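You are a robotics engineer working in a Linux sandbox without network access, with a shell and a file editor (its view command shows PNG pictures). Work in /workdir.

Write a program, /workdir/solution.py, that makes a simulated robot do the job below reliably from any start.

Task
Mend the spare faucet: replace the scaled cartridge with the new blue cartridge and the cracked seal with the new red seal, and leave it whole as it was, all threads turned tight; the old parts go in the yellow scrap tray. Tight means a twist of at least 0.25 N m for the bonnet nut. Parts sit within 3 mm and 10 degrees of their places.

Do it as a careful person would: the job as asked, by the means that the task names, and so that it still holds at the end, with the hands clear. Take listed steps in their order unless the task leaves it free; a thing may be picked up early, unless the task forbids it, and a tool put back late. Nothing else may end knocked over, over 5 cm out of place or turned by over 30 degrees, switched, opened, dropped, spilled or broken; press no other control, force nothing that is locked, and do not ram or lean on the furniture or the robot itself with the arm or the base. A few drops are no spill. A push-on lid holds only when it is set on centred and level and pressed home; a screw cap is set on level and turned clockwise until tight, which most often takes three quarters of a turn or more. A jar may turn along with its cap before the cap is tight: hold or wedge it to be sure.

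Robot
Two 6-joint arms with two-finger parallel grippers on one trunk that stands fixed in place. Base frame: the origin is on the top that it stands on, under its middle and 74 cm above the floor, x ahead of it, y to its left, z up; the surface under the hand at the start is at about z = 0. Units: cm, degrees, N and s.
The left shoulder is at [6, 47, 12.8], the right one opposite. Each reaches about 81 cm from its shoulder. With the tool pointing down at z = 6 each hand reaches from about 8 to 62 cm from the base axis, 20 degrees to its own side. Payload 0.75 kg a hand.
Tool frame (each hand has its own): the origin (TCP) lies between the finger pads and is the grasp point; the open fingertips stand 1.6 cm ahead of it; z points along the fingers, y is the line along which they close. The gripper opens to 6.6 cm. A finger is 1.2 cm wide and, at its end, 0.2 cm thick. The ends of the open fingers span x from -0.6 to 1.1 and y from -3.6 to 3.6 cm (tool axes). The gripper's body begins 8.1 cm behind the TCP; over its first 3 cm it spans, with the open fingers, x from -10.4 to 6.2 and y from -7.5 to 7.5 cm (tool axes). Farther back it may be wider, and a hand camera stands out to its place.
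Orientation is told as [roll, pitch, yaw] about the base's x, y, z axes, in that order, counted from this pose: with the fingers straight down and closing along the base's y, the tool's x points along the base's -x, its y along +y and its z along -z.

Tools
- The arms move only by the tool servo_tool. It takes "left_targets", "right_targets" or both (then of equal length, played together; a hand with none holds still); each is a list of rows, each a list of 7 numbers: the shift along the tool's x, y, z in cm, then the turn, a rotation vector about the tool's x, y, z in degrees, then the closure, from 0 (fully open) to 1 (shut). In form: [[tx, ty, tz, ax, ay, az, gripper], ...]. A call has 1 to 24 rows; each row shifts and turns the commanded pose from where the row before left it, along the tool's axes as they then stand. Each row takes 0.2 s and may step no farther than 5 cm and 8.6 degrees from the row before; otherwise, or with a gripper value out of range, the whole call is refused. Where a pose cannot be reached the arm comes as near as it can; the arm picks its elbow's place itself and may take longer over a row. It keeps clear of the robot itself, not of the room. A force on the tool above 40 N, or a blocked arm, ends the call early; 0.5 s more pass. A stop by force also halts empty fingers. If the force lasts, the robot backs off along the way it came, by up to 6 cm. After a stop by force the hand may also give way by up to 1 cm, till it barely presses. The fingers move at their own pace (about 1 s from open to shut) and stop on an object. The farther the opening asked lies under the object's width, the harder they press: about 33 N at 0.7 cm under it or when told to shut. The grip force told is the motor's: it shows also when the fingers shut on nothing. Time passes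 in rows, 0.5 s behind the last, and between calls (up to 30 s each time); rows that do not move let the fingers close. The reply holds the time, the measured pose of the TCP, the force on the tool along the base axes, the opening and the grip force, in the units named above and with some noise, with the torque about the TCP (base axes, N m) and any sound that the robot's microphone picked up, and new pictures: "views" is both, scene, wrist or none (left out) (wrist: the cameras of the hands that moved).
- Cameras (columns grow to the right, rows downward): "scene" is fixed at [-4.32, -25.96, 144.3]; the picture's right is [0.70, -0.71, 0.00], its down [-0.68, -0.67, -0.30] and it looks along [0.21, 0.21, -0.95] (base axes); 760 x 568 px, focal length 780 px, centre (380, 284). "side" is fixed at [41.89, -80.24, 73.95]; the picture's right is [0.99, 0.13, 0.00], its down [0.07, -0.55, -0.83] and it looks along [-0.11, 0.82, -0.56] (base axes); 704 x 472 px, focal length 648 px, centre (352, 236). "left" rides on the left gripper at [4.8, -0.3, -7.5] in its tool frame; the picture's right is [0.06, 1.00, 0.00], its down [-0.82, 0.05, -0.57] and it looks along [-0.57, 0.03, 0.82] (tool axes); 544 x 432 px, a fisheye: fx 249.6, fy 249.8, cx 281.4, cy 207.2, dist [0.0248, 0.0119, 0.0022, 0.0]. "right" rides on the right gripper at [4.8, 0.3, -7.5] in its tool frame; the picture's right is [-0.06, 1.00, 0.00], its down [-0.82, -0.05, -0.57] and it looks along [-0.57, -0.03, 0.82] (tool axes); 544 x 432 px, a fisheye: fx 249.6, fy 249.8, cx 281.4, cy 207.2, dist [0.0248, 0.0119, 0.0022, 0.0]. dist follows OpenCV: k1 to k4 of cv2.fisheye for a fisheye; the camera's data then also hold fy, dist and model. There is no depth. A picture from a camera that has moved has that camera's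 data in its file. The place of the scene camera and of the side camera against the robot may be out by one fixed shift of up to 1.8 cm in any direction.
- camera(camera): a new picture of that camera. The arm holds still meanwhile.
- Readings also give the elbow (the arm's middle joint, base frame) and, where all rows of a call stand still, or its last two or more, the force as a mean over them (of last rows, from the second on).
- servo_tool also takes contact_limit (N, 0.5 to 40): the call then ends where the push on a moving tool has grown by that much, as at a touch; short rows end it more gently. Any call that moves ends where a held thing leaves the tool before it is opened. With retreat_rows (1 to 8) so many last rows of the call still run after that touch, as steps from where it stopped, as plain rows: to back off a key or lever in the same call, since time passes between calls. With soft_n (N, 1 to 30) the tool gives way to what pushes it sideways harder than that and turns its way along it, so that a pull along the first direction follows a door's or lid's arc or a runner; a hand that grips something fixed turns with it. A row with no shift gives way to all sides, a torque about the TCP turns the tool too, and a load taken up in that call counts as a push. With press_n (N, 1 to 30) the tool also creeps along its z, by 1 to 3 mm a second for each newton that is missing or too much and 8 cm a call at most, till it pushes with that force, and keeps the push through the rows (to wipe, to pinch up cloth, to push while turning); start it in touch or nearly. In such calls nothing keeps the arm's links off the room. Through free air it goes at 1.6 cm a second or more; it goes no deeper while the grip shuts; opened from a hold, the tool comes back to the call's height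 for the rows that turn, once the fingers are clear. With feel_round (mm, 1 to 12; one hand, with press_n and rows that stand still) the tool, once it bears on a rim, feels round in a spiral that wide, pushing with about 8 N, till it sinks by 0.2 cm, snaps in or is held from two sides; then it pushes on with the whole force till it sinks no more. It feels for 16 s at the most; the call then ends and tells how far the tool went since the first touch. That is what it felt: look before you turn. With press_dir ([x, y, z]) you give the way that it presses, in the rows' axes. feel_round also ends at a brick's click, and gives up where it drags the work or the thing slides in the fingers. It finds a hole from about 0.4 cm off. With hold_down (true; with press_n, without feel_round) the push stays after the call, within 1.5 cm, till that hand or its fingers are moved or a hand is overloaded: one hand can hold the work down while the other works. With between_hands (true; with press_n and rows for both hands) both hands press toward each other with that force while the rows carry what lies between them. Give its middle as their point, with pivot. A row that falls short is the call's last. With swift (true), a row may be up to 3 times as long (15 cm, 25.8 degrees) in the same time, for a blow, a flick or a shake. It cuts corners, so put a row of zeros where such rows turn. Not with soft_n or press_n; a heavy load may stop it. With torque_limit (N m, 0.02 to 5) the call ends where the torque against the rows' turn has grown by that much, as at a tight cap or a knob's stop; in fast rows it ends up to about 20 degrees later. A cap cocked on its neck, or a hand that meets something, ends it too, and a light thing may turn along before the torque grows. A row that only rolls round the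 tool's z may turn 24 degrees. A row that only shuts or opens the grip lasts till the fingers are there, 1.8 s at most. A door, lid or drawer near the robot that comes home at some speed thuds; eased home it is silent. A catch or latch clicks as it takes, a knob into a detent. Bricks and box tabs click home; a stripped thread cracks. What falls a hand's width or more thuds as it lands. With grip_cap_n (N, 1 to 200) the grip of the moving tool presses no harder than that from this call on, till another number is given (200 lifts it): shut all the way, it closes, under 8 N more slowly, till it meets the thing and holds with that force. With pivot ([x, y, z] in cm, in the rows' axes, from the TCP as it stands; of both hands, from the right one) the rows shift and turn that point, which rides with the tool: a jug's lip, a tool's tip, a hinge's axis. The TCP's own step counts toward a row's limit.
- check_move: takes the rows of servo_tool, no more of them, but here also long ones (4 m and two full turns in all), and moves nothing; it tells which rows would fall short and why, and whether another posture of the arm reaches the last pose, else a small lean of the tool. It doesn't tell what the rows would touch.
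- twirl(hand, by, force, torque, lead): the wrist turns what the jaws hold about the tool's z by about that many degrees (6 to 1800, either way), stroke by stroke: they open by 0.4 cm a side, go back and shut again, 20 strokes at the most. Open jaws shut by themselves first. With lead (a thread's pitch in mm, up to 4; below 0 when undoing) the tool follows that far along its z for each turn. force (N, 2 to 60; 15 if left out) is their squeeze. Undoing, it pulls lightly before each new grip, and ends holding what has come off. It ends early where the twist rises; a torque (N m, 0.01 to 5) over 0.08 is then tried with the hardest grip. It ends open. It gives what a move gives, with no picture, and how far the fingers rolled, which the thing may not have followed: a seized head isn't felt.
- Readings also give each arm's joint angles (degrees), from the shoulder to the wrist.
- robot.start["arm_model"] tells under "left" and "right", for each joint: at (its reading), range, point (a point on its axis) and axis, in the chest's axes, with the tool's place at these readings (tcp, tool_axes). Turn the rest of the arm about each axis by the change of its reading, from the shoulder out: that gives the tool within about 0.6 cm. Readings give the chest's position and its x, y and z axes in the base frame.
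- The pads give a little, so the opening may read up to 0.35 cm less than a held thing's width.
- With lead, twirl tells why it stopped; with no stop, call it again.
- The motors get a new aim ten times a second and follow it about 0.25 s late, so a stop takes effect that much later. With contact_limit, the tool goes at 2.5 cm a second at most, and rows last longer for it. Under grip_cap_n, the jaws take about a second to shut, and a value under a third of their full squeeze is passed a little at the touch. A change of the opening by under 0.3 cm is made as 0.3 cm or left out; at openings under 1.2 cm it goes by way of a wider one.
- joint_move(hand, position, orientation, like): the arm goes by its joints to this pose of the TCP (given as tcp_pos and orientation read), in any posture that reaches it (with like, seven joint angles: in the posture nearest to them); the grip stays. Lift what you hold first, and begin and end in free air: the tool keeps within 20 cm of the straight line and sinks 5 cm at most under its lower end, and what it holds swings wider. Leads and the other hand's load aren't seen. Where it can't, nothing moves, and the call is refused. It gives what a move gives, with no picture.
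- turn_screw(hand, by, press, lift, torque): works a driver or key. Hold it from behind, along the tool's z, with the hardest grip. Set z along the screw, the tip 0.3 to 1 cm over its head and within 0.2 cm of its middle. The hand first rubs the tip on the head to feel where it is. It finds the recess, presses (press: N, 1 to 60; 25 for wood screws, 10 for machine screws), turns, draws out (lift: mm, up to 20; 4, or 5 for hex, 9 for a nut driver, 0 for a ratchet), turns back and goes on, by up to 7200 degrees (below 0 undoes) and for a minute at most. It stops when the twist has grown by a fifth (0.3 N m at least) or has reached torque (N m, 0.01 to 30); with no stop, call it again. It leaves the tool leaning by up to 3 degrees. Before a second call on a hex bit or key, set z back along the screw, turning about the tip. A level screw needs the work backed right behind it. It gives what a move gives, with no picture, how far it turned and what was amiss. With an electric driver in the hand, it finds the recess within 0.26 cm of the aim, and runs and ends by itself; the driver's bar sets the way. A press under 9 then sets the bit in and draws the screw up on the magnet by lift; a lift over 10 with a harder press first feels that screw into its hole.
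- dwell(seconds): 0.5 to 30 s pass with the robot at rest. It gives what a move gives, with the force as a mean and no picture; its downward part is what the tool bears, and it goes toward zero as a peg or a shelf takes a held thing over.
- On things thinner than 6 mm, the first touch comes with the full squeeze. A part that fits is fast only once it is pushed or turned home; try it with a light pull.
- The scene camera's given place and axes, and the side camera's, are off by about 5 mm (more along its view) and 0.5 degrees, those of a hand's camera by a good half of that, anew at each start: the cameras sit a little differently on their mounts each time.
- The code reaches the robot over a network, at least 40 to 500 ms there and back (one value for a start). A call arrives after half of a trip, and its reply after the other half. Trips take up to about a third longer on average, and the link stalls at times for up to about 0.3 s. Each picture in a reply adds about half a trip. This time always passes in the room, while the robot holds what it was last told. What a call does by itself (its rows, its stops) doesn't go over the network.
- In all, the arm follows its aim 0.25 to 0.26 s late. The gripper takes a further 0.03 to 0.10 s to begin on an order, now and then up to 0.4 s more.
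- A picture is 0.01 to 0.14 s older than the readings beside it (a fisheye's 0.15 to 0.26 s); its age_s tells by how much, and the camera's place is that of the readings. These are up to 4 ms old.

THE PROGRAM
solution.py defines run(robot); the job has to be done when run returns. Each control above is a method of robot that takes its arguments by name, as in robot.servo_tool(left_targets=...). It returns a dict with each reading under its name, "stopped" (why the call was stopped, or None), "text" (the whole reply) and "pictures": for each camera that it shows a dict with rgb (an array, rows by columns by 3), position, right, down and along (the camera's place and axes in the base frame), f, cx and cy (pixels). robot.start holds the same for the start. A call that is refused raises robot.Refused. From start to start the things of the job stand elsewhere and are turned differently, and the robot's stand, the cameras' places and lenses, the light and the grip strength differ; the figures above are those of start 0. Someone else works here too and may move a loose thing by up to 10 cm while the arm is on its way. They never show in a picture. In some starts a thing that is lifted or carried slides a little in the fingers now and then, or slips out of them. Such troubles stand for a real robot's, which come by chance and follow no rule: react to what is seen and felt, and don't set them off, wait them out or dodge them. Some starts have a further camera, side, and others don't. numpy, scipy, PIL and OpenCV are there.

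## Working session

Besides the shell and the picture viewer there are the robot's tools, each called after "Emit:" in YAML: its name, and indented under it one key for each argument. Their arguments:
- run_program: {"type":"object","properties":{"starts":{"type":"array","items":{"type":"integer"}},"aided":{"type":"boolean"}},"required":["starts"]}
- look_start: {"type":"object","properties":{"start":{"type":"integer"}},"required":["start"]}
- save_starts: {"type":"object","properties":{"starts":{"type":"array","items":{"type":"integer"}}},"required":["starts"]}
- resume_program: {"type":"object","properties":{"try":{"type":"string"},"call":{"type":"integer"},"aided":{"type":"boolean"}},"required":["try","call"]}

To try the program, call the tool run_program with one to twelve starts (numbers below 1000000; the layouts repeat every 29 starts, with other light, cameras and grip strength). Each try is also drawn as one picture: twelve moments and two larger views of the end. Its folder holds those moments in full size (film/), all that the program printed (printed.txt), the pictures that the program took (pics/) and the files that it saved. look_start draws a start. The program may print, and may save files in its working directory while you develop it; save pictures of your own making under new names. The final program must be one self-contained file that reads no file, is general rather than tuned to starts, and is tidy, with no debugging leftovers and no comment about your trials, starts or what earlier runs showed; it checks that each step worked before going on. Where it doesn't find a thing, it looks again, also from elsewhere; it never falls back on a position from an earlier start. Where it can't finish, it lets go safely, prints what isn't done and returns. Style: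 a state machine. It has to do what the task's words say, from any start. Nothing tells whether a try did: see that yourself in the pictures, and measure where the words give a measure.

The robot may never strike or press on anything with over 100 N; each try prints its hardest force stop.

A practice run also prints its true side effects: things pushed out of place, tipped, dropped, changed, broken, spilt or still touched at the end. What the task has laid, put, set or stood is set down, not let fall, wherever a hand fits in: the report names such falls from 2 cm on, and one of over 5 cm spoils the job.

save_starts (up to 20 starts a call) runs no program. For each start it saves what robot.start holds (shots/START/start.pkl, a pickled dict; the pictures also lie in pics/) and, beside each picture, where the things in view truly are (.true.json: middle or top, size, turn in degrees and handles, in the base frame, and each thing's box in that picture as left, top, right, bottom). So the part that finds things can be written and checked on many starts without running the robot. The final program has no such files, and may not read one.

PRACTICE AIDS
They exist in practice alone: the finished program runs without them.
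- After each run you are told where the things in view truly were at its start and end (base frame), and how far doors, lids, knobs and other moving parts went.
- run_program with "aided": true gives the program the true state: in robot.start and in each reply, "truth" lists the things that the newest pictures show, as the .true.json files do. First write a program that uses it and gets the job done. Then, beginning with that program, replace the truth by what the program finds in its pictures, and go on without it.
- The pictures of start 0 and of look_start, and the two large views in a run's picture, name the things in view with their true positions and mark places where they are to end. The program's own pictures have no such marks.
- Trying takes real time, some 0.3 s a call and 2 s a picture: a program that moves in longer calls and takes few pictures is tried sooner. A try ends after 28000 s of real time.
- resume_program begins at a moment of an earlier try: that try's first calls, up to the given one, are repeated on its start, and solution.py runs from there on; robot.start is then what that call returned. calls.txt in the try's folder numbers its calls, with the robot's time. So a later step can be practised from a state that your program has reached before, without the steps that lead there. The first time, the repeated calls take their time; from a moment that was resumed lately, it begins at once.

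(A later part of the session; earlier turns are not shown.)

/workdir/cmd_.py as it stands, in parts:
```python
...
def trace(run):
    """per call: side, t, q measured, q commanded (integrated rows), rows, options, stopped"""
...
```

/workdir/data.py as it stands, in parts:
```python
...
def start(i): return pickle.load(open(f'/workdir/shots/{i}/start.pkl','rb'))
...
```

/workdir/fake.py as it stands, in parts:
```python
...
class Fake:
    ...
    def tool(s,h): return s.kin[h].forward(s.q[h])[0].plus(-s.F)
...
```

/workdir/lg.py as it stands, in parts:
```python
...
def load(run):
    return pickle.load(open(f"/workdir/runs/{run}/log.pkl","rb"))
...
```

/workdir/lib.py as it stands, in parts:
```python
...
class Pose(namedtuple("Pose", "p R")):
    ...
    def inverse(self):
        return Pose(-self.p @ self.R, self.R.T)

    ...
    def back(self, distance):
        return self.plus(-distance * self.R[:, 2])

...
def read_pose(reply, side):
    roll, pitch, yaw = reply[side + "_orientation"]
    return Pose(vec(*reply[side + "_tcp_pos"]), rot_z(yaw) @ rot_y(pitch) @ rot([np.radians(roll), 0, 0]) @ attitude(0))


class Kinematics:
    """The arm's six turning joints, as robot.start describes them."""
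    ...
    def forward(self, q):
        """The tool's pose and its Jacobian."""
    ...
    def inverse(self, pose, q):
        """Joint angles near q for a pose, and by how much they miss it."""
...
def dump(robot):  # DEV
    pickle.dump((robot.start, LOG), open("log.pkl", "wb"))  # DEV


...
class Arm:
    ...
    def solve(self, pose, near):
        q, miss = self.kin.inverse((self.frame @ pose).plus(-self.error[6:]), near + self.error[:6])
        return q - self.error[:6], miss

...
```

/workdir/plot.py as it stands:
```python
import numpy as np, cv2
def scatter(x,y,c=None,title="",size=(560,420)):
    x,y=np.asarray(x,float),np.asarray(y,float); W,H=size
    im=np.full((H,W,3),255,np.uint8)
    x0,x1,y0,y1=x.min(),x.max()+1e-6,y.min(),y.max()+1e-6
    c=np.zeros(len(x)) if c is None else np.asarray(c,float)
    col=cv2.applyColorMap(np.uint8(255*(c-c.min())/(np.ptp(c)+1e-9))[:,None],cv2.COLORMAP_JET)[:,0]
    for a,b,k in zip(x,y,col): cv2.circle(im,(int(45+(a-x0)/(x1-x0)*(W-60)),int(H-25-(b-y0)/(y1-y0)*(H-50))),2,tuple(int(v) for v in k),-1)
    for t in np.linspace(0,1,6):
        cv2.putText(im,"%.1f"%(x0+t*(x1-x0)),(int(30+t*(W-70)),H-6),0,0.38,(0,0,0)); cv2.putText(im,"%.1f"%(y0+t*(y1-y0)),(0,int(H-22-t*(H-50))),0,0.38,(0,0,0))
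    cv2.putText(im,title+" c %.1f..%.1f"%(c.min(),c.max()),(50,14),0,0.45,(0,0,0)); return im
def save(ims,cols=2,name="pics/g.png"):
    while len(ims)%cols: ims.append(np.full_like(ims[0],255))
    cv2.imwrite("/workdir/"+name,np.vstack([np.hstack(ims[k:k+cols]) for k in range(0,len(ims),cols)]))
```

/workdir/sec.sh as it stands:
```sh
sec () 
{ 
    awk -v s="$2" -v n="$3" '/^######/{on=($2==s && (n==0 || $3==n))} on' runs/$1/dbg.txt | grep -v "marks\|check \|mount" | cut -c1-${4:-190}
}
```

```bash
cd /workdir; cat > pr6.py <<'E'
from lg import *
from plot import *
import lib as L, glob
from multiprocessing import Pool
def one(run):
    try: st,log=load(run)
    except Exception: return []
    kin={s:L.Kinematics(st,s) for s in('left','right')}; out=[]; last={}
    for e in log:
        if e[0]!='call': continue
        _,s,rows,opt,r,pose=e
        q=kin[s].inverse(L.read_pose(r,s),np.radians(r[s+'_joint angles'])[L.Kinematics.JOINTS])[0]
        J=kin[s].forward(q)[1]*np.array([.01,.01,.01,1,1,1])[:,None]
        tau=np.linalg.solve(np.linalg.inv(J.T)[:3,:3],r[s+'_wrist_force'])
        if s in last and not r['stopped'] and not set(opt)-{'views'}:
            out.append((len(rows),np.degrees(q-last[s]),tau,pose[0][2],np.degrees(q),np.abs(np.array(rows)[:,:6]).sum()))
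        last[s]=q
    return out
if __name__=='__main__':
    R=Pool(6).map(one,[r[5:] for r in sorted(glob.glob('runs/01[01]_*'))])
    pickle.dump(R,open('/tmp/tau.pkl','wb'))
    A=[(k,)+o for k,r in enumerate(R) for o in r if o[0]<=3 and o[5]>0]
    print(len(A))
    dq=np.array([a[2] for a in A]); tau=np.array([a[3] for a in A]); k=np.array([a[0] for a in A]); q=np.array([a[5] for a in A])
    save([scatter(np.clip(dq[:,j],-1.2,1.2),np.clip(tau[:,j],-6,6),k,'j%d tau vs moved (c run)'%j,(480,380)) for j in range(3)]+[scatter(np.clip(dq[:,j],-1.2,1.2),np.clip(tau[:,j],-6,6),q[:,1],'j%d (c q1)'%j,(480,380)) for j in range(3)],3)
E
OMP_NUM_THREADS=1 python3 pr6.py
```

```text
3368
```

View /workdir/pics/g.png

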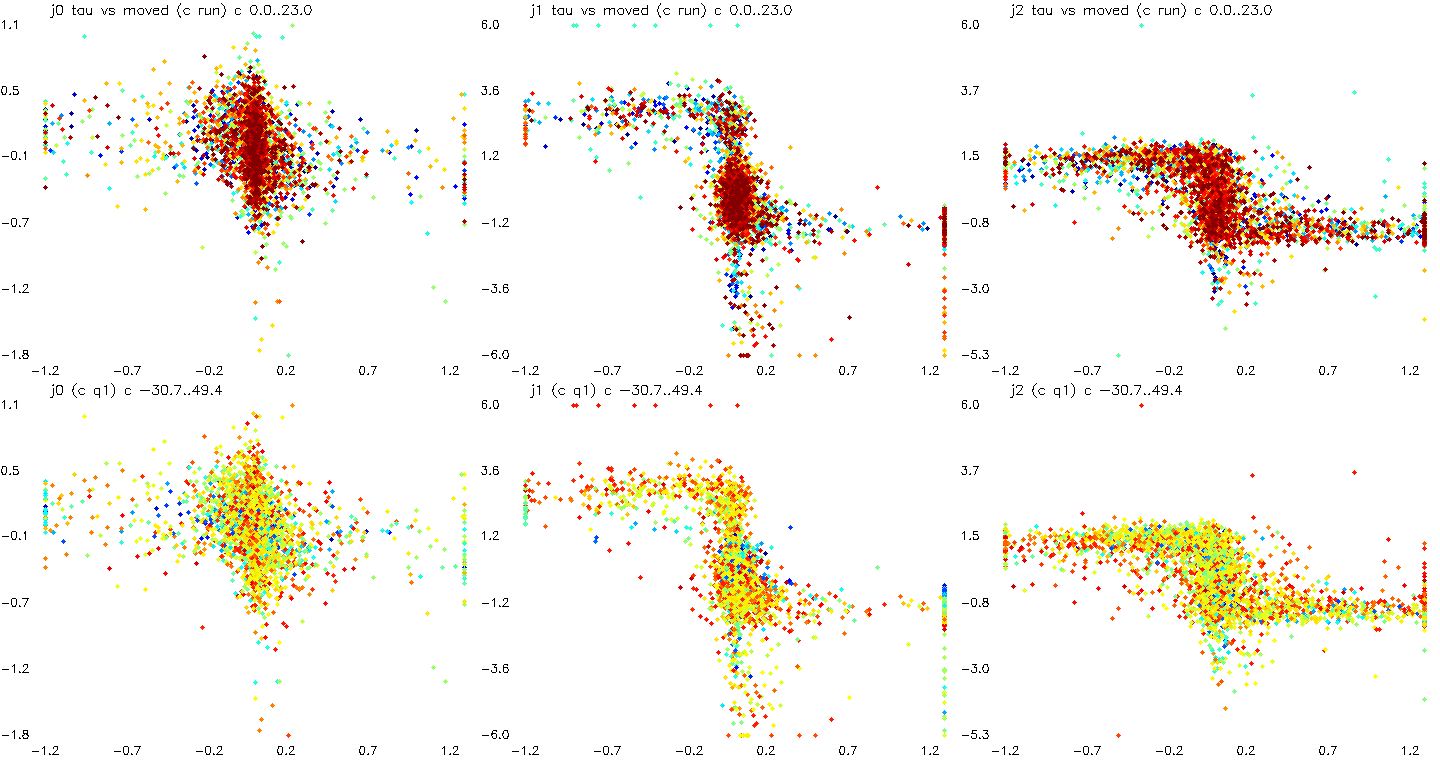

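```bash
cd /workdir; cat cmd_.py | head -40; sed -n 1,140p src/a_base.py
```

```text
from lg import *
import lib
def trace(run):
    """per call: side, t, q measured, q commanded (integrated rows), rows, options, stopped"""
    st,log=load(run); kin={s:lib.Kinematics(st,s) for s in('left','right')}
    c={s:lib.read_pose(st,s) for s in kin}; ok={s:True for s in kin}; out=[]; state=''
    for e in log:
        if e[0]=='note' and e[1].startswith('state'): state=e[1][6:]
        if e[0]!='call': continue
        s,rows,o,r=e[1:5]
        for row in rows: c[s]=c[s]@lib.Pose(np.array(row[:3]),lib.rot(np.radians(row[3:6])))
        m=lib.read_pose(r,s); q=kin[s].inverse(m,np.radians(r[s+'_joint angles'])[lib.Kinematics.JOINTS])[0]
        if r['stopped'] or 'press_n' in o or 'out of reach' in r['text']: c[s]=m; ok[s]=False
        qc=kin[s].inverse(c[s],q)[0]
        out.append(dict(side=s,t=r['t'],q=np.degrees(q),c=np.degrees(qc),n=len(rows),o=o,stop=r['stopped'],ok=ok[s],state=state,F=r[s+'_wrist_force'],p=e[5][0],w=r[s+'_width']))
    return out
if __name__=='__main__':
    last={}
    for d in trace(sys.argv[1]):
        l=last.get(d['side'],d); last[d['side']]=d
        if float(sys.argv[2])<=d['t']<=float(sys.argv[3]):
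            f=lambda v:' '.join('%5.2f'%x if abs(x)<10 else '%5.0f'%x for x in v)
            print('%.1f'%d['t'],d['side'][0],'%2d'%d['n'],'dc',f(d['c']-l['c']),'| dq',f(d['q']-l['q']),'| c-q',f(d['c']-d['q']),'' if d['ok'] else '?',d['p'],(d['stop'] or '')[:20],*[k for k in d['o'] if k!='views'])
"""Mends the spare faucet: strips it, scraps the old seal and cartridge, fits the new ones and builds it up again.

The hand cameras find everything by fitting the parts' known shapes to picture edges. Lengths are in cm."""
import copy
import re
from collections import Counter, namedtuple

import cv2
import numpy as np
from scipy.spatial import cKDTree

UP = np.array([0.0, 0.0, 1.0])
FULL_OPEN = 6.6


class Trouble(Exception):
    """A step did not work out."""


# ---------------------------------------------------------------- geometry

def vec(*values):
    return np.array(values, float)


def rot(v):
    return cv2.Rodrigues(np.asarray(v, float))[0]


def rot_vector(R):
    return cv2.Rodrigues(np.ascontiguousarray(R))[0].ravel()


def rot_y(degrees):
    return rot([0, np.radians(degrees), 0])


def rot_z(degrees):
    return rot([0, 0, np.radians(degrees)])


def nearest_rotation(M):
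    u, _, v = np.linalg.svd(M)
    return u @ v


def unit(v):
    return v / (np.linalg.norm(v, axis=-1, keepdims=True) + 1e-9)


def wrap(degrees, period=360):
    return (degrees + period / 2) % period - period / 2


def bearing(v):
    return np.degrees(np.arctan2(v[1], v[0]))


def level_length(v):
    return np.hypot(v[..., 0], v[..., 1])


def grid(*axes):
    return np.stack(np.meshgrid(*axes, indexing="ij"), -1).reshape(-1, len(axes)).astype(float)


def attitude(heading, lean=0.0):
    """Tool axes: fingers down, their tips swung by `lean` toward `heading`, the jaws closing level."""
    return rot_z(heading) @ rot_y(-lean) @ np.diag([-1.0, 1.0, -1.0])


class Pose(namedtuple("Pose", "p R")):
    """A position and three axes."""

    def __matmul__(self, other):
        return Pose(self.place(other.p), self.R @ other.R)

    def inverse(self):
        return Pose(-self.p @ self.R, self.R.T)

    def place(self, points):
        return points @ self.R.T + self.p

    def local(self, points):
        return (points - self.p) @ self.R

    def plus(self, shift):
        return Pose(self.p + shift, self.R)

    def changed(self, change):
        return Pose(self.p + change[:3], rot(change[3:]) @ self.R)

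    def change_from(self, other):
        return np.r_[self.p - other.p, rot_vector(self.R @ other.R.T)]

    def at_height(self, z):
        return Pose(vec(self.p[0], self.p[1], z), self.R)

    def back(self, distance):
        return self.plus(-distance * self.R[:, 2])

    @property
    def yaw(self):
        return bearing(self.R[:, 1]) - 90

    @property
    def tilt(self):
        return np.degrees(np.arccos(np.clip(self.R[2, 2], -1, 1)))


def upright(x=0.0, y=0.0, z=0.0, yaw=0.0):
    return Pose(vec(x, y, z), rot_z(yaw))


def read_pose(reply, side):
    roll, pitch, yaw = reply[side + "_orientation"]
    return Pose(vec(*reply[side + "_tcp_pos"]), rot_z(yaw) @ rot_y(pitch) @ rot([np.radians(roll), 0, 0]) @ attitude(0))


class Kinematics:
    """The arm's six turning joints, as robot.start describes them."""
    JOINTS = [0, 1, 3, 4, 5, 6]

    def __init__(self, start, side):
        model = start["arm_model"][side]
        chest = np.array(start["chest position"])
        self.home = np.radians(model["at"])[self.JOINTS]
        self.limits = np.radians(model["range"])[self.JOINTS]
        self.points = np.array(model["point"])[self.JOINTS] + chest
        self.axes = unit(np.array(model["axis"])[self.JOINTS])
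        self.tool = Pose(np.array(model["tcp"]) + chest, nearest_rotation(np.array(model["tool_axes"]).T))

    def forward(self, q):
        """The tool's pose and its Jacobian."""
        R, t, axes, points = np.eye(3), np.zeros(3), np.empty((6, 3)), np.empty((6, 3))
        for i in range(6):
            axes[i], points[i] = R @ self.axes[i], R @ self.points[i] + t
            R = R @ rot(self.axes[i] * (q[i] - self.home[i]))
            t = points[i] - R @ self.points[i]
        pose = Pose(t, R) @ self.tool
```

```bash
cd /workdir; cat > pr7.py <<'E'
from lg import *
from plot import *
import lib as L
D=pickle.load(open('/tmp/traces.pkl','rb'))
st=pickle.load(open('shots/0/start.pkl','rb'))
kin={s:L.Kinematics(st,s) for s in('left','right')}
print(kin['left'].points, kin['left'].tool.p)
def tau(d):
    pose,J=kin[d['side']].forward(np.radians(d['q']))
    return np.array(d['F'])@(J[:3]+np.cross(J[3:].T,pose.back(20).p-pose.p).T)[:,:3]/100
rows=[]
for run,T in D.items():
    last={}
    for d in T:
        d['tau']=tau(d); l=last.get(d['side']); last[d['side']]=d
        if l is None or d['stop'] or set(d['o'])-{'views'}: continue
        if d['n']<=3 and np.abs(d['q']-l['q'])[:3].max()<1.5 and np.abs(d['c']-l['c']).max()>0.01:
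            rows.append((run,d['side'],((d['c']-d['q'])-(l['c']-l['q']))[:3],d['tau']-l['tau'],d['tau'],(d['q']-l['q'])[:3],d['q']))
X=np.array([r[2] for r in rows]); Y=np.array([r[3] for r in rows]); TT=np.array([r[4] for r in rows]); M=np.array([r[5] for r in rows]); Q=np.array([r[6] for r in rows])
for j in range(3):
    ok=(np.abs(X[:,j])<2.2)&(np.abs(Y[:,j])<6); p=np.polyfit(X[ok,j],Y[ok,j],1); print(j,p,(Y[ok,j]-np.polyval(p,X[ok,j])).std()/p[0])
    for sg in(1,-1):
        m=sg*M[:,j]>0.2; print('  edge',sg,np.percentile(TT[m,j],[10,25,50,75,90]))
for run in D:
  for s in('left','right'):
    k=np.array([r[0]==run and r[1]==s for r in rows])
    if k.sum()>40: print(run,s,*[ '%5.1f'%np.median(TT[k&(sg*M[:,j]>0.12),j]) for j in(1,2) for sg in(1,-1)],'kp',*['%.1f'%np.polyfit(X[k&(np.abs(X[:,j])<2.2),j],Y[k&(np.abs(X[:,j])<2.2),j],1)[0] for j in(1,2)])
save([scatter(np.clip(X[:,j],-2.2,2.2),np.clip(Y[:,j],-6,6),Q[:,1],'j%d dtau vs dstrain'%j,(480,380)) for j in range(3)],3)
E
OMP_NUM_THREADS=1 python3 pr7.py 2>/dev/null
```

```text
[[ 5.99 47.01  8.01]
 [ 5.99 47.01 12.81]
 [ 9.35 43.13 42.96]
 [21.97 28.59 48.38]
 [28.28 21.32 51.09]
 [28.18 21.44 40.61]] [28.09 21.55 31.11]
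0 [-0.67 -0.  ] -0.5355056733018034
  edge 1 [-0.44 -0.31 -0.13  0.04  0.22]
  edge -1 [-0.19 -0.06  0.11  0.26  0.42]
1 [-2.53  0.11] -0.29259014713528375
  edge 1 [-3.13 -1.71 -1.29 -0.96 -0.57]
  edge -1 [1.73 2.46 2.87 3.19 3.45]
2 [-2.23  0.11] -0.42308664837570975
  edge 1 [-1.39 -1.2  -0.93 -0.64 -0.04]
  edge -1 [0.53 1.07 1.36 1.56 1.69]
010_start11 left  -1.3   3.0  -0.9   1.1 kp -2.6 -2.3
010_start15 left   nan   2.9  -0.8   1.5 kp -2.6 -1.9
010_start2 right  -1.1   2.3  -1.0   1.6 kp -2.3 -2.5
010_start21 right  -1.5   2.7  -0.8   1.2 kp -2.6 -2.1
010_start28 left  -0.8   3.0  -0.8   1.4 kp -2.9 -2.0
010_start4 left  -0.8   2.9  -0.9   1.2 kp -2.3 -2.1
010_start8 left  -1.6   2.7  -0.9   1.4 kp -2.5 -2.5
010_start9 left  -1.7   3.1  -0.6   1.2 kp -2.5 -2.2
011_start0 left  -0.9   2.2  -0.7   1.3 kp -2.6 -2.5
011_start0 right  -1.1   0.4  -0.8   0.9 kp -2.5 -1.5
011_start16 left  -0.8   3.0  -0.8   1.3 kp -2.5 -2.3
011_start16 right  -2.9   3.4  -0.9   1.2 kp -2.8 -2.6
011_start2 right  -1.0   2.7  -1.0   1.5 kp -2.6 -2.6
011_start30 left   1.5   2.9  -1.1   1.4 kp -2.9 -2.5
011_start30 right  -0.9   1.3  -0.8   1.5 kp -2.6 -2.2
011_start35 left  -0.9   2.3  -1.0   1.4 kp -2.7 -2.7
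011_start35 right  -3.9   3.4  -0.9   1.2 kp -2.5 -1.3
011_start4 left   0.6   nan  -0.9   1.2 kp -3.4 -3.2
011_start4 right  -1.0   3.0  -0.6   1.5 kp -3.6 -2.5
011_start49 left  -1.3   2.8  -0.8   1.5 kp -2.7 -2.6
011_start52 left  -2.0   3.1  -1.0   0.8 kp -2.7 -1.3
011_start52 right  -0.9   2.6  -1.1   1.3 kp -2.8 -3.0
011_start55 left  -0.6   2.9  -1.0   1.3 kp -2.6 -2.2
011_start55 right  -1.3   2.4  -1.0   1.0 kp -2.4 -2.3
011_start8 left  -1.0   2.9  -1.0   1.4 kp -2.4 -1.9
011_start8 right  -1.5   2.5  -1.2   1.3 kp -2.9 -2.7
011_start9 left  -1.2   2.9  -0.7   1.3 kp -2.4 -1.9
011_start9 right  -3.5  -0.3  -1.1   1.4 kp -2.3 -1.6
```

View /workdir/pics/g.png

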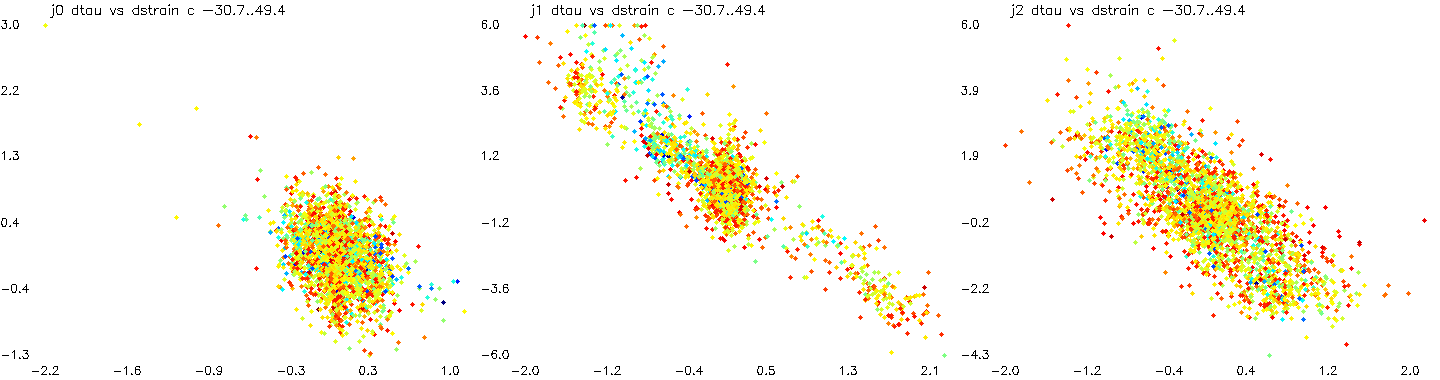

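```bash
cd /workdir; cat > pr8.py <<'E'
from cmd_ import *
import glob
from multiprocessing import Pool
def one(run):
    try: T=trace(run); st,log=load(run)
    except Exception: return []
    kin={s:lib.Kinematics(st,s) for s in('left','right')}
    calls=[e for e in log if e[0]=='call']; last={}; out=[]
    for d,e in zip(T,calls):
        pose,J=kin[d['side']].forward(np.radians(d['q']))
        d['tau']=np.array(d['F'])@(J[:3]+np.cross(J[3:].T,pose.back(20).p-pose.p).T)[:,:3]/100
        d['z']=(d['c']-d['q'])[:3]+d['tau']/2.55
        l=last.get(d['side']); last[d['side']]=d
        rows=np.array(e[2]); mv=rows[np.abs(rows[:,:6]).sum(1)>0]
        d['step']=np.linalg.norm(mv[-1,:3]) if len(mv) else (l['step'] if l else 0)
        d['tail']=len(rows)-len(mv)
        if l is None or d['stop'] or set(d['o'])-{'views','grip_cap_n'} or np.abs(d['q']-l['q'])[:3].max()>3: continue
        out.append((len(mv),d['step'],l['step'],d['tail'],*(d['z']-l['z'])))
    return out
if __name__=='__main__':
    A=np.array([o for r in Pool(6).map(one,[r[5:] for r in sorted(glob.glob('runs/01[01]_*'))]) for o in r])
    mad=lambda x:1.48*np.median(np.abs(x-np.median(x,0)),0)
    print('still',(A[:,0]==0).sum(),mad(A[A[:,0]==0,4:]))
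    M=A[A[:,0]>0]; b=[0,0.1,0.2,0.35,0.6,1,2,5]
    for lo,hi in zip(b,b[1:]):
        k=(M[:,1]>=lo)&(M[:,1]<hi); print(lo,hi,k.sum(),mad(M[k,4:]), 'both',(k&(M[:,2]<hi)).sum(),mad(M[k&(M[:,2]<hi),4:]))
    for n in(1,2,3,4,6): k=M[:,0]==n; print('rows',n,k.sum(),mad(M[k,4:]))
E
OMP_NUM_THREADS=1 python3 pr8.py 2>/dev/null
```

```text
still 1189 [0.15 0.39 0.38]
0 0.1 637 [0.16 0.25 0.38] both 332 [0.17 0.25 0.45]
0.1 0.2 312 [0.16 0.19 0.32] both 51 [0.17 0.12 0.34]
0.2 0.35 698 [0.18 0.27 0.35] both 235 [0.2  0.3  0.35]
0.35 0.6 918 [0.21 0.24 0.37] both 526 [0.22 0.25 0.38]
0.6 1 701 [0.2  0.27 0.39] both 541 [0.2  0.27 0.4 ]
1 2 329 [0.21 0.27 0.47] both 315 [0.21 0.27 0.47]
2 5 18 [0.27 0.49 0.47] both 18 [0.27 0.49 0.47]
rows 1 3035 [0.2  0.24 0.36]
rows 2 29 [0.16 0.28 0.34]
rows 3 60 [0.19 0.26 0.33]
rows 4 17 [0.1  0.38 0.23]
rows 6 23 [0.13 0.23 0.47]
```

```bash
cd /workdir; cat > pr9.py <<'E'
from cmd_ import *
import glob
from multiprocessing import Pool
def one(run):
    try: T=trace(run); st,log=load(run)
    except Exception: return []
    kin={s:lib.Kinematics(st,s) for s in('left','right')}
    calls=[e for e in log if e[0]=='call']; last={}; out=[]
    for d,e in zip(T,calls):
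        pose,J=kin[d['side']].forward(np.radians(d['q']))
        d['tau']=np.array(d['F'])@(J[:3]+np.cross(J[3:].T,pose.back(20).p-pose.p).T)[:,:3]/100
        d['z']=(d['c']-d['q'])[:3]+d['tau']/2.55
        l=last.get(d['side']); last[d['side']]=d
        rows=np.array(e[2]); mv=rows[np.abs(rows[:,:6]).sum(1)>0]
        if l is None or d['stop'] or len(mv) or 'press_n' in d['o']: continue
        out.append((d['state'],'cap' if 'grip_cap_n' in d['o'] else 'open' if d['w']>l['w'] else 'close',*(d['z']-l['z'])[1:],*(d['q']-l['q'])[1:3],*(d['tau']-l['tau'])[1:],*l['tau'][1:],*(d['p']-l['p'])))
    return out
if __name__=='__main__':
    R=[o for r in Pool(6).map(one,[r[5:] for r in sorted(glob.glob('runs/01[01]_*'))]) for o in r]
    mad=lambda x:1.48*np.median(np.abs(x-np.median(x,0)),0)
    print('dz dq dtau tau0 dp')
    for key in sorted({r[:2] for r in R}):
        A=np.array([r[2:] for r in R if r[:2]==key])
        if len(A)>15: print('%-28s'%' '.join(key),'%3d'%len(A),np.median(A,0),mad(A))
E
OMP_NUM_THREADS=1 python3 pr9.py 2>/dev/null
```

```text
dz dq dtau tau0 dp
dome_off cap                  24 [-0.34 -0.17  0.02 -0.06 -0.86 -0.73 -0.75  0.84  0.01 -0.01  0.03] [0.26 0.26 0.05 0.13 0.5  0.63 0.51 0.88 0.05 0.08 0.07]
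dome_off open                 24 [ 0.22  0.32  0.01 -0.    0.61  0.75 -0.8  -1.11 -0.01  0.01 -0.01] [0.42 0.4  0.05 0.04 1.33 0.95 1.65 1.31 0.04 0.03 0.01]
dome_on cap                   37 [-0.11 -0.09  0.03 -0.06 -0.05 -0.28 -0.58  0.97  0.01 -0.    0.02] [0.22 0.21 0.05 0.09 0.6  0.6  1.05 0.63 0.03 0.05 0.04]
fit_cartridge cap             43 [-0.05 -0.15  0.01 -0.   -0.12 -0.29 -0.34 -0.06  0.02 -0.    0.  ] [0.2  0.24 0.04 0.05 0.48 0.69 0.82 1.24 0.06 0.05 0.04]
fit_cartridge open            42 [ 0.88  0.37  0.04  0.05  2.4   1.2  -3.62 -1.85  0.01  0.02 -0.11] [0.47 0.26 0.1  0.15 1.13 1.06 1.52 1.17 0.08 0.07 0.17]
fit_seal cap                  42 [-0.04 -0.04  0.01 -0.02 -0.1  -0.19 -0.4   0.21  0.01  0.02  0.01] [0.26 0.18 0.04 0.13 0.63 0.49 0.77 1.28 0.08 0.07 0.04]
fit_seal open                 40 [ 0.18  0.07 -0.    0.02  0.47  0.28 -0.93 -0.31 -0.    0.01 -0.  ] [0.25 0.4  0.02 0.04 0.64 1.19 0.93 0.98 0.04 0.05 0.03]
lever_off cap                 23 [-0.33 -0.14  0.    0.04 -0.71 -0.32 -0.43 -0.71  0.01  0.03 -0.02] [0.22 0.37 0.09 0.2  0.69 1.18 0.74 0.71 0.03 0.07 0.06]
lever_off open                23 [ 0.02  0.09  0.01  0.01  0.25  0.25 -1.35 -0.59  0.   -0.01 -0.01] [0.18 0.23 0.03 0.05 0.74 0.68 1.87 1.2  0.05 0.04 0.05]
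lever_on cap                  27 [-0.04 -0.03  0.04 -0.08  0.15 -0.14 -1.15  0.62  0.03 -0.    0.01] [0.23 0.39 0.07 0.17 0.68 0.47 0.61 0.58 0.07 0.05 0.04]
nut_off cap                   24 [-0.23 -0.09 -0.    0.01 -0.49 -0.22 -0.37 -0.41 -0.   -0.01 -0.01] [0.24 0.25 0.04 0.07 0.51 0.63 1.05 1.14 0.08 0.05 0.05]
nut_off open                  24 [ 0.26  0.13 -0.    0.01  0.72  0.18 -1.29 -0.68 -0.01 -0.01  0.  ] [0.35 0.34 0.04 0.06 1.09 0.78 1.68 1.36 0.05 0.05 0.04]
scrap_cartridge cap           22 [-0.09 -0.23 -0.   -0.01 -0.31 -0.56 -0.41  0.76  0.02 -0.01 -0.01] [0.32 0.39 0.05 0.13 0.94 1.12 0.77 1.08 0.03 0.03 0.03]
scrap_cartridge open          22 [ 0.4   0.25  0.01  0.02  1.08  1.03 -1.95 -1.29 -0.02 -0.01 -0.  ] [0.37 0.34 0.04 0.09 1.04 0.99 1.55 1.32 0.05 0.06 0.04]
scrap_seal cap                89 [-0.13 -0.12  0.   -0.02 -0.35 -0.33 -0.59  0.33  0.   -0.02  0.02] [0.27 0.3  0.06 0.11 0.72 0.85 0.97 0.92 0.06 0.1  0.07]
scrap_seal close              16 [-0.07  0.07  0.03 -0.1  -0.09 -0.05 -0.67  0.54 -0.01 -0.05 -0.  ] [0.12 0.14 0.04 0.11 0.35 0.34 0.71 1.59 0.05 0.04 0.08]
scrap_seal open               89 [ 0.11  0.01 -0.01  0.    0.3   0.15 -0.65 -0.33 -0.01 -0.01  0.01] [0.26 0.26 0.03 0.06 0.66 0.71 1.01 0.73 0.06 0.07 0.02]
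tighten_nut cap              119 [-0.29 -0.2  -0.01  0.01 -0.72 -0.37  0.07 -0.1  -0.01 -0.   -0.  ] [0.39 0.38 0.06 0.11 0.92 1.04 1.08 1.03 0.06 0.06 0.04]
tighten_nut open             119 [ 0.22  0.13 -0.   -0.01  0.57  0.26 -0.23 -0.01  0.    0.    0.  ] [0.34 0.32 0.05 0.09 0.85 0.76 1.16 0.48 0.04 0.04 0.01]
undo_nut cap                 138 [-0.22 -0.12 -0.01  0.01 -0.58 -0.32 -0.2   0.05 -0.01 -0.   -0.  ] [0.23 0.35 0.05 0.09 0.56 0.87 0.93 1.01 0.07 0.06 0.02]
undo_nut open                138 [ 0.38  0.16 -0.    0.01  0.92  0.47 -1.07 -0.44  0.01 -0.   -0.  ] [0.43 0.4  0.03 0.07 1.13 1.02 1.56 0.91 0.03 0.04 0.01]
```

```bash
cd /workdir; . ./sec.sh; for r in runs/010_start* runs/011_start*; do r=${r#runs/}; echo "$r: $(sec $r fit_seal 1 | grep -A1 'seized new seal' | head -2 | cut -c1-135 | tr '\n' ' ' | sed 's/== seized new seal//')"; done 2>/dev/null | cut -c1-260
```

```text
010_start0:  t 334.0 #185 r [ -4.32 -24.39   3.23] h43 l35 w 2.98 F [5.3, 6.3, -0.3] 0.1   held new seal 0.68 [ -4.07 -23.95   4.7 ] tilt 0.4 slid [-0.13 -0.01 -0.02] T [ -4.1 -23.8   4.6] 179/0 
010_start11:  t 291.0 #169 r [ -3.99 -24.16   3.36] h55 l19 w 2.91 F [-4.3, -4.5, -0.1] 0.05   held new seal 0.66 [ -3.73 -24.19   5.02] tilt 0.2 slid [-0.07  0.   -0.01] T [ -3.8 -24.    4.8] 178/1 
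010_start13:  t 306.9 #175 r [ -4.08 -23.99   3.31] h35 l20 w 2.92 F [1.5, 1.0, 0.6] 0.05   held new seal 0.61 [ -4.13 -24.13   4.59] tilt 0.6 slid [-0.02 -0.02  0.04] T [ -4.  -24.1   4.6] -180/0 
010_start15:  t 279.4 #175 r [ -4.12 -24.12   3.4 ] h64 l35 w 2.9 F [-4.4, -3.3, 0.2] -0.16   held new seal 0.27 [ -4.06 -23.92   4.95] tilt 0.9 slid [-0.01  0.02  0.02] T [ -4.  -24.1   4.7] -179/8 
010_start16:  t 304.4 #189 r [ -3.96 -24.14   3.29] h45 l20 w 2.99 F [-2.1, -3.4, 1.6] -0.07   held new seal 0.49 [ -3.91 -24.04   4.92] tilt 0.6 slid [ 0.04 -0.01  0.08] T [ -3.9 -23.9   4.9] -180/1 
010_start18: 
010_start2:  t 302.4 #209 r [ -4.13 -24.08   3.32] h-45 l19 w 2.97 F [2.1, 4.1, -0.4] -0.04   held new seal 0.58 [ -4.33 -24.24   4.71] tilt 1.3 slid [ 0.02 -0.01  0.06] T [ -4.2 -24.1   4.6] -180/1 
010_start21:  t 265.8 #178 r [ -4.   -24.09   3.22] h34 l20 w 2.91 F [0.3, 1.4, 3.1] 0.02   held new seal 0.54 [ -3.97 -24.13   4.83] tilt 2.5 slid [-0.13 -0.02  0.06] T [ -4.  -24.1   4.7] -177/4 
010_start28:  t 262.4 #173 r [ -3.82 -24.     3.36] h42 l20 w 3.0 F [-3.7, -5.9, 0.2] -0.01   held new seal 0.55 [ -3.98 -24.12   4.76] tilt 0.2 slid [ 0.08 -0.01  0.06] T [ -4.  -24.1   4.7] -180/1 
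010_start4:  t 345.5 #203 r [ -4.04 -24.35   3.32] h44 l27 w 3.0 F [-5.3, -4.0, 1.4] 0.01   held new seal 0.74 [ -3.93 -24.32   4.91] tilt 0.4 slid [ 0.04 -0.02  0.03] T [ -3.9 -24.2   4.9] 179/0 
010_start8:  t 358.3 #251 r [ -3.89 -24.15   3.29] h43 l20 w 2.98 F [-1.5, -1.7, 4.5] 0.02   held new seal 0.50 [ -3.79 -24.3    4.75] tilt 3.0 slid [ 0.08 -0.01  0.16] T [ -3.8 -24.2   4.6] -180/5 
010_start9:  t 374.5 #203 r [ -4.02 -24.19   3.26] h57 l19 w 2.92 F [-3.1, -4.8, 0.0] 0.01   held new seal 0.49 [ -4.05 -24.05   4.83] tilt 0.9 slid [-0.01 -0.01  0.04] T [ -4.  -23.9   4.8] 179/0 
011_start0:  t 571.2 #362 r [ -4.19 -24.18   3.33] h41 l36 w 2.94 F [1.6, -1.4, 0.2] 0.07   held new seal 0.64 [ -4.34 -23.71   4.63] tilt 0.6 slid [ 0.04 -0.02  0.06] T [ -4.4 -23.7   4.6] -174/1 
011_start16:  t 312.5 #213 r [ -4.02 -24.02   3.28] h48 l20 w 2.98 F [2.6, 0.7, 0.2] 0.02   held new seal 0.61 [ -4.36 -23.81   4.53] tilt 12.0 slid [-0.1  -0.01  0.24] T [ -4.4 -23.7   4.2] 179/13 
011_start18:  t 420.3 #310 r [ -4.17 -24.01   3.31] h44 l20 w 2.98 F [1.2, -1.0, 0.0] -0.02   held new seal 0.57 [ -4.18 -23.84   4.42] tilt 6.7 slid [-0.02 -0.03  0.27] T [ -4.2 -23.8   4.3] -180/8 
011_start2:  t 550.8 #433 r [ -4.14 -23.92   3.33] h-38 l19 w 2.94 F [-0.5, 0.0, 0.5] 0.05   held new seal 0.51 [ -4.11 -24.07   4.61] tilt 1.6 slid [-0.03 -0.    0.03] T [ -4.  -23.9   4.5] -180/2 
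011_start30:  t 668.4 #399 r [ -4.03 -24.1    3.46] h44 l20 w 2.98 F [-0.5, 2.0, 2.9] 0.03   held new seal 0.56 [ -4.17 -24.14   4.58] tilt 32.0 slid [-0.03 -0.01  0.12] T [ -4.1 -23.9   3.4] -174/30 
011_start35:  t 304.2 #238 r [ -4.04 -24.44   3.27] h61 l32 w 2.88 F [2.1, 3.5, 0.8] -0.02   held new seal 0.66 [ -3.86 -24.47   4.72] tilt 2.0 slid [ 0.01 -0.01  0.05] T [ -3.8 -24.3   4.7] -179/2 
011_start4:  t 816.3 #391 r [ -4.13 -24.18   3.19] h43 l27 w 3.0 F [0.5, 0.5, 2.8] -0.05   held new seal 0.68 [ -4.14 -24.06   4.08] tilt 27.6 slid [-0.1 -0.   0.4] T [ -4.  -23.7   3.1] -157/27 
011_start49:  t 354.4 #267 r [ -3.89 -23.9    3.22] h43 l20 w 2.99 F [2.8, 2.2, 2.4] -0.06   held new seal 0.69 [ -4.29 -24.3    4.69] tilt 61.0 slid [ 0.03 -0.02 -0.19] T [ -4.1 -24.    3.6] -170/30 
011_start52:  t 402.0 #333 r [ -4.06 -24.01   3.44] h21 l20 w 2.94 F [1.5, 0.6, 0.0] 0.0   held new seal 0.43 [ -3.98 -23.89   4.66] tilt 5.6 slid [-0.16 -0.04  0.09] T [ -4.  -23.8   4.4] 178/9 
011_start55:  t 322.6 #242 r [ -4.08 -24.     3.18] h44 l20 w 2.98 F [0.7, 0.0, 1.5] -0.06   held new seal 0.51 [ -4.19 -23.9    4.69] tilt 2.8 slid [-0.06 -0.01  0.11] T [ -4.2 -23.9   4.5] -180/5 
011_start8:  t 364.3 #266 r [ -4.04 -24.27   3.32] h56 l19 w 2.91 F [3.2, 1.3, 0.6] 0.0   held new seal 0.70 [ -4.16 -24.14   4.9 ] tilt 0.8 slid [-0.09 -0.01 -0.  ] T [ -4.2 -24.    4.8] 177/0 
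011_start9:  t 431.0 #250 r [ -4.08 -24.27   3.3 ] h58 l20 w 2.92 F [0.5, 2.6, 0.6] 0.0   held new seal 0.68 [ -4.05 -24.18   4.56] tilt 5.6 slid [-0.12 -0.02  0.24] T [ -4.  -24.1   4.5] 178/7 
```

```bash
cd /workdir; . ./sec.sh; for s in 2 8 9 16 35 52 55; do echo "--- $s"; sec 011_start$s fit_seal 1 | grep -v "settle\|loose\|faucet 0\|chose\|SEARCH" | tail -22 | grep "==\|seal red\|centre\|TROUBLE" | cut -c1-150; sec 011_start$s nut_on 1 | head -0; done
```

```text
--- 2
  centre 17.15 [-0.07 -0.01 -0.34]
  centre 14.5 [-0.03  0.09 -0.29]
  centre 13.85 [-0.14 -0.07  0.36]
  centre 13.85 [-0.25  0.11 -0.22]
  centre 13.85 [-0.09 -0.08 -0.  ]
== hooked t 576.5 #458 r [ 0.07 -0.03 14.97] h57 l19 w 2.91 F [-2.8, -4.3, 1.3] -0.02
== drawn t 577.5 #459 r [-0.21 -0.38 14.89] h57 l18 w 2.91 F [-4.5, -5.8, -2.4] 0.03
== lowered t 579.1 #461 r [-0.16 -0.32 14.31] h57 l17 w 2.91 F [-1.7, -3.3, -0.2] 0.01
  seal red [0.47 0.47 0.49] T [ 0.1  0.  12.3] -92/0
--- 8
  centre 14.5 [-0.29  0.29  0.11]
  centre 13.85 [-0.16 -0.01  0.56]
  centre 13.85 [-0.19  0.2  -0.19]
  centre 13.85 [-0.17 -0.01 -0.41]
== hooked t 399.6 #309 r [-0.04  0.09 14.85] h63 l20 w 2.91 F [2.3, 3.0, 5.1] -0.03
== drawn t 400.6 #310 r [-0.11 -0.08 14.83] h63 l20 w 2.91 F [2.6, 2.9, 3.0] 0.0
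== lowered t 406.7 #318 r [ 0.11  0.14 14.16] h63 l20 w 2.91 F [-0.9, -1.8, 4.8] -0.02
  seal red [-0.42 -0.36  0.27] T [ 0.1  0.2 12.1] -174/27
--- 9
  centre 13.85 [ 0.   -0.02 -0.35]
  centre 13.85 [ 0.03 -0.2  -0.14]
== hooked t 484.3 #296 r [ 0.08 -0.11 15.04] h63 l26 w 2.89 F [-0.6, 0.6, 1.7] 0.02
== drawn t 485.5 #297 r [-0.03 -0.3  15.05] h63 l25 w 2.89 F [-0.8, 1.3, 1.2] 0.05
== lowered t 493.2 #304 r [ 0.03  0.07 14.33] h63 l24 w 2.89 F [-2.1, -6.5, -1.8] 0.04
  seal red [-0.28 -0.15  0.51] T [ 0.1  0.1 12.2] -175/28
--- 16
  centre 13.85 [-0.16 -0.18  0.63]
  centre 13.85 [-0.07  0.13 -0.  ]
  centre 13.85 [-0.16  0.22  0.09]
== hooked t 348.3 #250 r [-0.07  0.04 15.02] h61 l31 w 2.96 F [-0.6, -2.3, -1.2] 0.0
== drawn t 349.4 #251 r [-0.12 -0.2  14.94] h60 l30 w 2.96 F [1.4, -0.2, 0.0] 0.02
== lowered t 356.4 #259 r [ 0.18  0.1  14.36] h58 l30 w 2.92 F [-2.9, -5.8, -2.0] -0.02
  seal red [-0.39 -0.32  0.27] T [ 0.1  0.1 12. ] -175/28
--- 35
  centre 13.85 [0.2  0.28 0.31]
== hooked t 335.5 #274 r [ 0.28  0.02 15.02] h68 l32 w 2.92 F [-5.6, -11.5, -2.4] 0.0
== drawn t 336.5 #275 r [ 0.11 -0.36 14.88] h68 l30 w 2.92 F [-5.4, -12.7, -3.3] -0.03
== lowered t 342.6 #283 r [ 0.19 -0.07 14.45] h68 l30 w 2.92 F [-3.5, -8.2, -1.9] 0.0
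  seal red [-0.51 -0.27 -0.16] T [ 0.1  0.1 12.1] -168/26
TROUBLE fit_seal the new seal is not seen round the cartridge
--- 52
== find new seal t 390.3 #323 r [-0.8  -0.97 19.52] h52 l20 w 4.38 F [4.9, 5.9, -0.8] 0.02
== seized new seal t 402.0 #333 r [ -4.06 -24.01   3.44] h21 l20 w 2.94 F [1.5, 0.6, 0.0] 0.0
  centre 17.15 [ 0.03 -0.04 -0.36]
  centre 14.5 [ 0.07  0.1  -0.27]
  centre 13.85 [-0.05 -0.06  0.38]
  centre 13.85 [-0.04 -0.11 -0.08]
  centre 13.85 [ 0.05 -0.06 -0.05]
== hooked t 419.8 #350 r [-0.04 -0.16 14.97] h52 l23 w 2.9 F [-4.9, -7.9, -3.5] 0.08
== drawn t 420.9 #351 r [-0.18 -0.34 14.95] h52 l22 w 2.9 F [-0.2, -1.9, -0.4] -0.02
== lowered t 423.2 #354 r [-0.08 -0.2  14.16] h52 l21 w 2.9 F [-1.9, -1.5, 2.7] 0.0
  seal red [0.46 0.46 0.47] T [ 0.   0.  12.3] -159/0
--- 55
  centre 17.15 [-0.06 -0.03 -0.75]
  centre 17.15 [-0.07 -0.09 -0.3 ]
  centre 14.5 [-0.01  0.06 -0.54]
  centre 14.5 [-0.02 -0.17 -0.27]
  centre 13.85 [-0.11 -0.35  0.38]
  centre 13.85 [ 0.03 -0.01 -0.45]
  centre 13.85 [-0.08 -0.11 -0.42]
== hooked t 353.8 #278 r [-0.06 -0.15 14.18] h63 l25 w 2.98 F [-1.8, -6.0, 0.3] 0.01
== drawn t 354.8 #279 r [-0.22 -0.47 13.97] h63 l24 w 2.99 F [-0.8, -0.6, -0.7] 0.01
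== lowered t 355.6 #280 r [-0.22 -0.45 13.97] h63 l24 w 2.99 F [-1.1, -4.0, 0.7] 0.0
  seal red [0.47 0.48 0.49] T [ 0.1  0.1 12.3] -161/0
```

```bash
cd /workdir; . ./sec.sh; echo 16; sec 011_start16 lever_on 1 170| grep -v "settle\|chose"; echo; echo 52; sec 011_start52 lever_on 1 170| grep -v "settle\|chose" | tail -22;  sec 011_start52 lever_on 2 170| grep -v "settle\|chose" | head -12
```

```text
16
###### lever_on 1 t 603.4 #417
  loose lever 0.66 [-4.04 11.23  0.86] -92/11 moved [ 0.2   0.04 -0.13] T [-4.15 11.25 -0.4 ] -91/11
  loose lever 0.47 [-4.16 11.33  1.06] -91/11 moved [-0.12  0.1   0.2 ] T [-4.15 11.25 -0.4 ] -91/11
== seized lever t 612.6 #424 l [-4.2  11.52  3.2 ] h-91 l30 w 2.68 F [1.9, -2.5, 1.4] -0.19
  held lever 0.49 [-4.27 11.56  3.68] tilt 10.1 slid [-0.01 -0.01 -0.04] T [-4.25 11.45  2.3 ] -91/10
  held lever 0.59 [-1.83  3.81 17.13] tilt 0.7 slid [ 0.03  0.01 -0.05] T [-1.95  3.65 17.  ] 1/1
  faucet 0.51 [ 0.06 -0.02] -0.1 shift [0.01 0.05 0.03] T [ 0.1 -0.1] 0
  held lever 0.53 [ 0.08 -0.06 17.09] tilt 0.8 slid [-0.02  0.01  0.01] T [-0.05 -0.2  17.  ] 0/1
  faucet 0.28 [ 0.06 -0.02] -0.3 shift [ 0.02  0.01 -0.02] T [ 0.1 -0.1] 0
  centre 17.15 [ 0.01 -0.07 -0.07]
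  centre 16.4 [ 0.01 -0.07  0.68]
  held lever 0.55 [ 0.13 -0.24 17.35] tilt 0.1 slid [-0.01  0.    0.01] T [-0.05 -0.35 17.4 ] 1/0
  faucet 0.26 [ 0.05 -0.02] -0.3 shift [ 0.01  0.02 -0.02] T [ 0.1 -0.1] 0
  centre 16.4 [ 0.07 -0.24  0.94]
  held lever 0.54 [ 0.12 -0.21 17.35] tilt 0.3 slid [ 0.   -0.   -0.01] T [-0.05 -0.35 17.3 ] 1/0
  faucet 0.25 [ 0.05 -0.02] -0.3 shift [-0.    0.01 -0.03] T [ 0.1 -0.1] 0
  centre 16.4 [ 0.07 -0.21  0.93]
  held lever 0.55 [ 0.34 -0.34 17.55] tilt 1.3 slid [-0.02 -0.    0.02] T [ 0.25 -0.45 17.5 ] 1/1
  faucet 0.23 [ 0.05 -0.01] -0.4 shift [-0.01  0.01 -0.03] T [ 0.1 -0.1] 0
== nodded lever t 638.8 #447 l [ 0.69 -0.61 18.22] h0 l19 w 2.68 F [-5.5, 14.3, -5.1] -0.05
  sink [-0.26  0.41 -0.79]
== sunk lever t 641.3 #449 l [ 0.59 -0.56 18.66] h-1 l19 w 2.68 F [-4.9, 11.0, -4.2] 0.02
  held lever 0.51 [ 0.46 -0.71 17.03] tilt 2.1 slid [-0.03  0.    0.02] T [ 0.35 -0.85 17.  ] 1/2
  faucet 0.32 [ 0.05 -0.02] -0.4 shift [-0.03 -0.01  0.01] T [ 0.1 -0.1] 0
== pressed {'force': 8} t 644.6 #452 l [ 0.74 -0.93 18.12] h-1 l20 w 2.68 F [2.9, -7.4, 14.4] 0.05
  held lever 0.56 [ 0.59 -1.01 16.02] tilt 3.0 slid [ 0.01  0.   -0.01] T [ 0.45 -1.1  15.8 ] 0/3
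  faucet 0.38 [ 0.05 -0.01] -0.2 shift [0.02 0.01 0.06] T [ 0.1 -0.1] 0
   TEXT #454 ['the left tool went since the first touch: [0.65, -0.55, -1.45]', 'stopped in row 7 (left hand): it sank and bears again, or is held from two sides; the com
== pressed {'force': 12, 'feel_round': 4} t 657.0 #454 l [ 1.4  -1.51 16.66] h-2 l21 w 2.66 F [1.5, -3.6, 1.7] 0.07
  held lever 0.54 [ 1.26 -1.65 14.53] tilt 3.3 slid [-0.   -0.01 -0.01] T [ 1.05 -1.7  14.5 ] 0/2
  faucet 0.40 [ 0.05 -0.05] -0.3 shift [0.04 0.03 0.01] T [ 0.1 -0.2] 0
   TEXT #457 ['heard: thud']
  faucet 0.40 [ 0.05 -0.07] -0.0 shift [-0.03 -0.02 -0.02] T [ 0.1 -0.2] 0
  gauge lever 0.10 [ 0.02  0.02 15.15] tilt 0.4 T [-10.98 -12.42   0.2 ] 114/90
TROUBLE lever_on the lever is not seen on the faucet

52
  held lever 0.52 [-2.47 -3.29 17.15] tilt 0.6 slid [ 0.02  0.   -0.04] T [-2.45 -3.25 17.1 ] -1/1
  faucet 0.54 [ 0.01 -0.06] -0.1 shift [-0.03  0.01  0.01] T [0. 0.] 0
  held lever 0.54 [ 0.11 -0.17 16.87] tilt 0.7 slid [ 0.02 -0.   -0.03] T [ 0.15 -0.1  16.8 ] 0/0
  faucet 0.36 [ 0.   -0.06] 0.0 shift [-0.03  0.01 -0.01] T [0. 0.] 0
  centre 17.15 [ 0.12 -0.12 -0.27]
  centre 16.4 [ 0.12 -0.12  0.48]
  held lever 0.56 [-0.01 -0.31 16.34] tilt 0.9 slid [ 0.01  0.   -0.02] T [ 0.05 -0.2  16.2 ] 0/1
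  faucet 0.41 [ 0.02 -0.07] 0.1 shift [-0.02  0.01 -0.01] T [0. 0.] 0
  centre 16.4 [-0.02 -0.25 -0.06]
  held lever 0.55 [ 0.07 -0.48 16.46] tilt 1.1 slid [ 0.01  0.   -0.02] T [ 0.05 -0.45 16.3 ] -1/1
  faucet 0.46 [ 0.01 -0.07] 0.1 shift [-0.02  0.02 -0.  ] T [0. 0.] 0
  centre 16.4 [ 0.07 -0.42  0.06]
  held lever 0.58 [ 0.06 -0.16 16.41] tilt 0.5 slid [-0.01 -0.    0.  ] T [ 0.15 -0.1  16.3 ] 0/1
  faucet 0.37 [ 0.02 -0.08] 0.1 shift [-0.03  0.02 -0.03] T [0. 0.] 0
== nodded lever t 642.7 #502 r [ 0.24 -0.01 16.97] h-1 l17 w 2.69 F [-1.6, -1.1, 1.9] -0.05
  sink [-0.   -0.01 -0.41]
== sunk lever t 644.5 #504 r [ 0.23 -0.05 16.77] h-1 l18 w 2.69 F [-1.3, -2.5, -1.4] 0.15
  held lever 0.60 [ 0.01 -0.06 14.79] tilt 0.1 slid [-0.    0.    0.01] T [ 0.05  0.   14.6 ] 0/1
  faucet 0.55 [ 0.02 -0.08] 0.2 shift [-0.05  0.03 -0.02] T [0. 0.] 0
  faucet 0.43 [ 0.04 -0.06] 0.2 shift [-0.02  0.09  0.02] T [0. 0.] 0
  gauge lever 0.27 [-0.05 -0.02 14.82] tilt 1.6 T [-0.05  0.01 14.  ] 2/6
TROUBLE lever_on the lever is not seen on the faucet
###### lever_on 2 t 650.5 #508
== find lever t 650.5 #508 r [-0.56 -1.32 19.26] h52 l19 w 4.38 F [7.0, 9.7, 3.1] -0.02
  faucet 0.37 [ 0.04 -0.03] 0.1 shift [-0.    0.06 -0.  ] T [0. 0.] 0
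  gauge lever 0.46 [ 0.08 -0.01 14.87] tilt 6.0 T [-0.05  0.01 14.  ] 2/6
  faucet 0.40 [0.03 0.  ] 0.0 shift [ 0.    0.09 -0.08] T [0. 0.] 0
  gauge lever 0.29 [-0.03 -0.01 14.87] tilt 1.3 T [-0.05  0.01 14.  ] 2/6
  faucet 0.25 [ 0.03 -0.  ] 0.0 shift [-0.11 -0.   -0.09] T [0. 0.] 0
   TEXT #515 ['heard: snap']
== tamped lever 28 t 661.6 #515 r [ 0.78  0.72 18.66] h52 l0 w 1.29 F [0.4, 2.4, 35.7] -0.03
== unloaded t 663.4 #516 r [ 0.99  0.86 18.99] h52 l2 w 1.29 F [-8.5, -12.6, -5.4] 0.04
  faucet 0.37 [ 0.03 -0.03] 0.0 shift [ 0.01  0.11 -0.23] T [0. 0.] 0
  gauge lever 0.44 [ 0.01  0.   14.73] tilt 0.3 T [ 0.05 -0.05 14.6 ] 1/0
```

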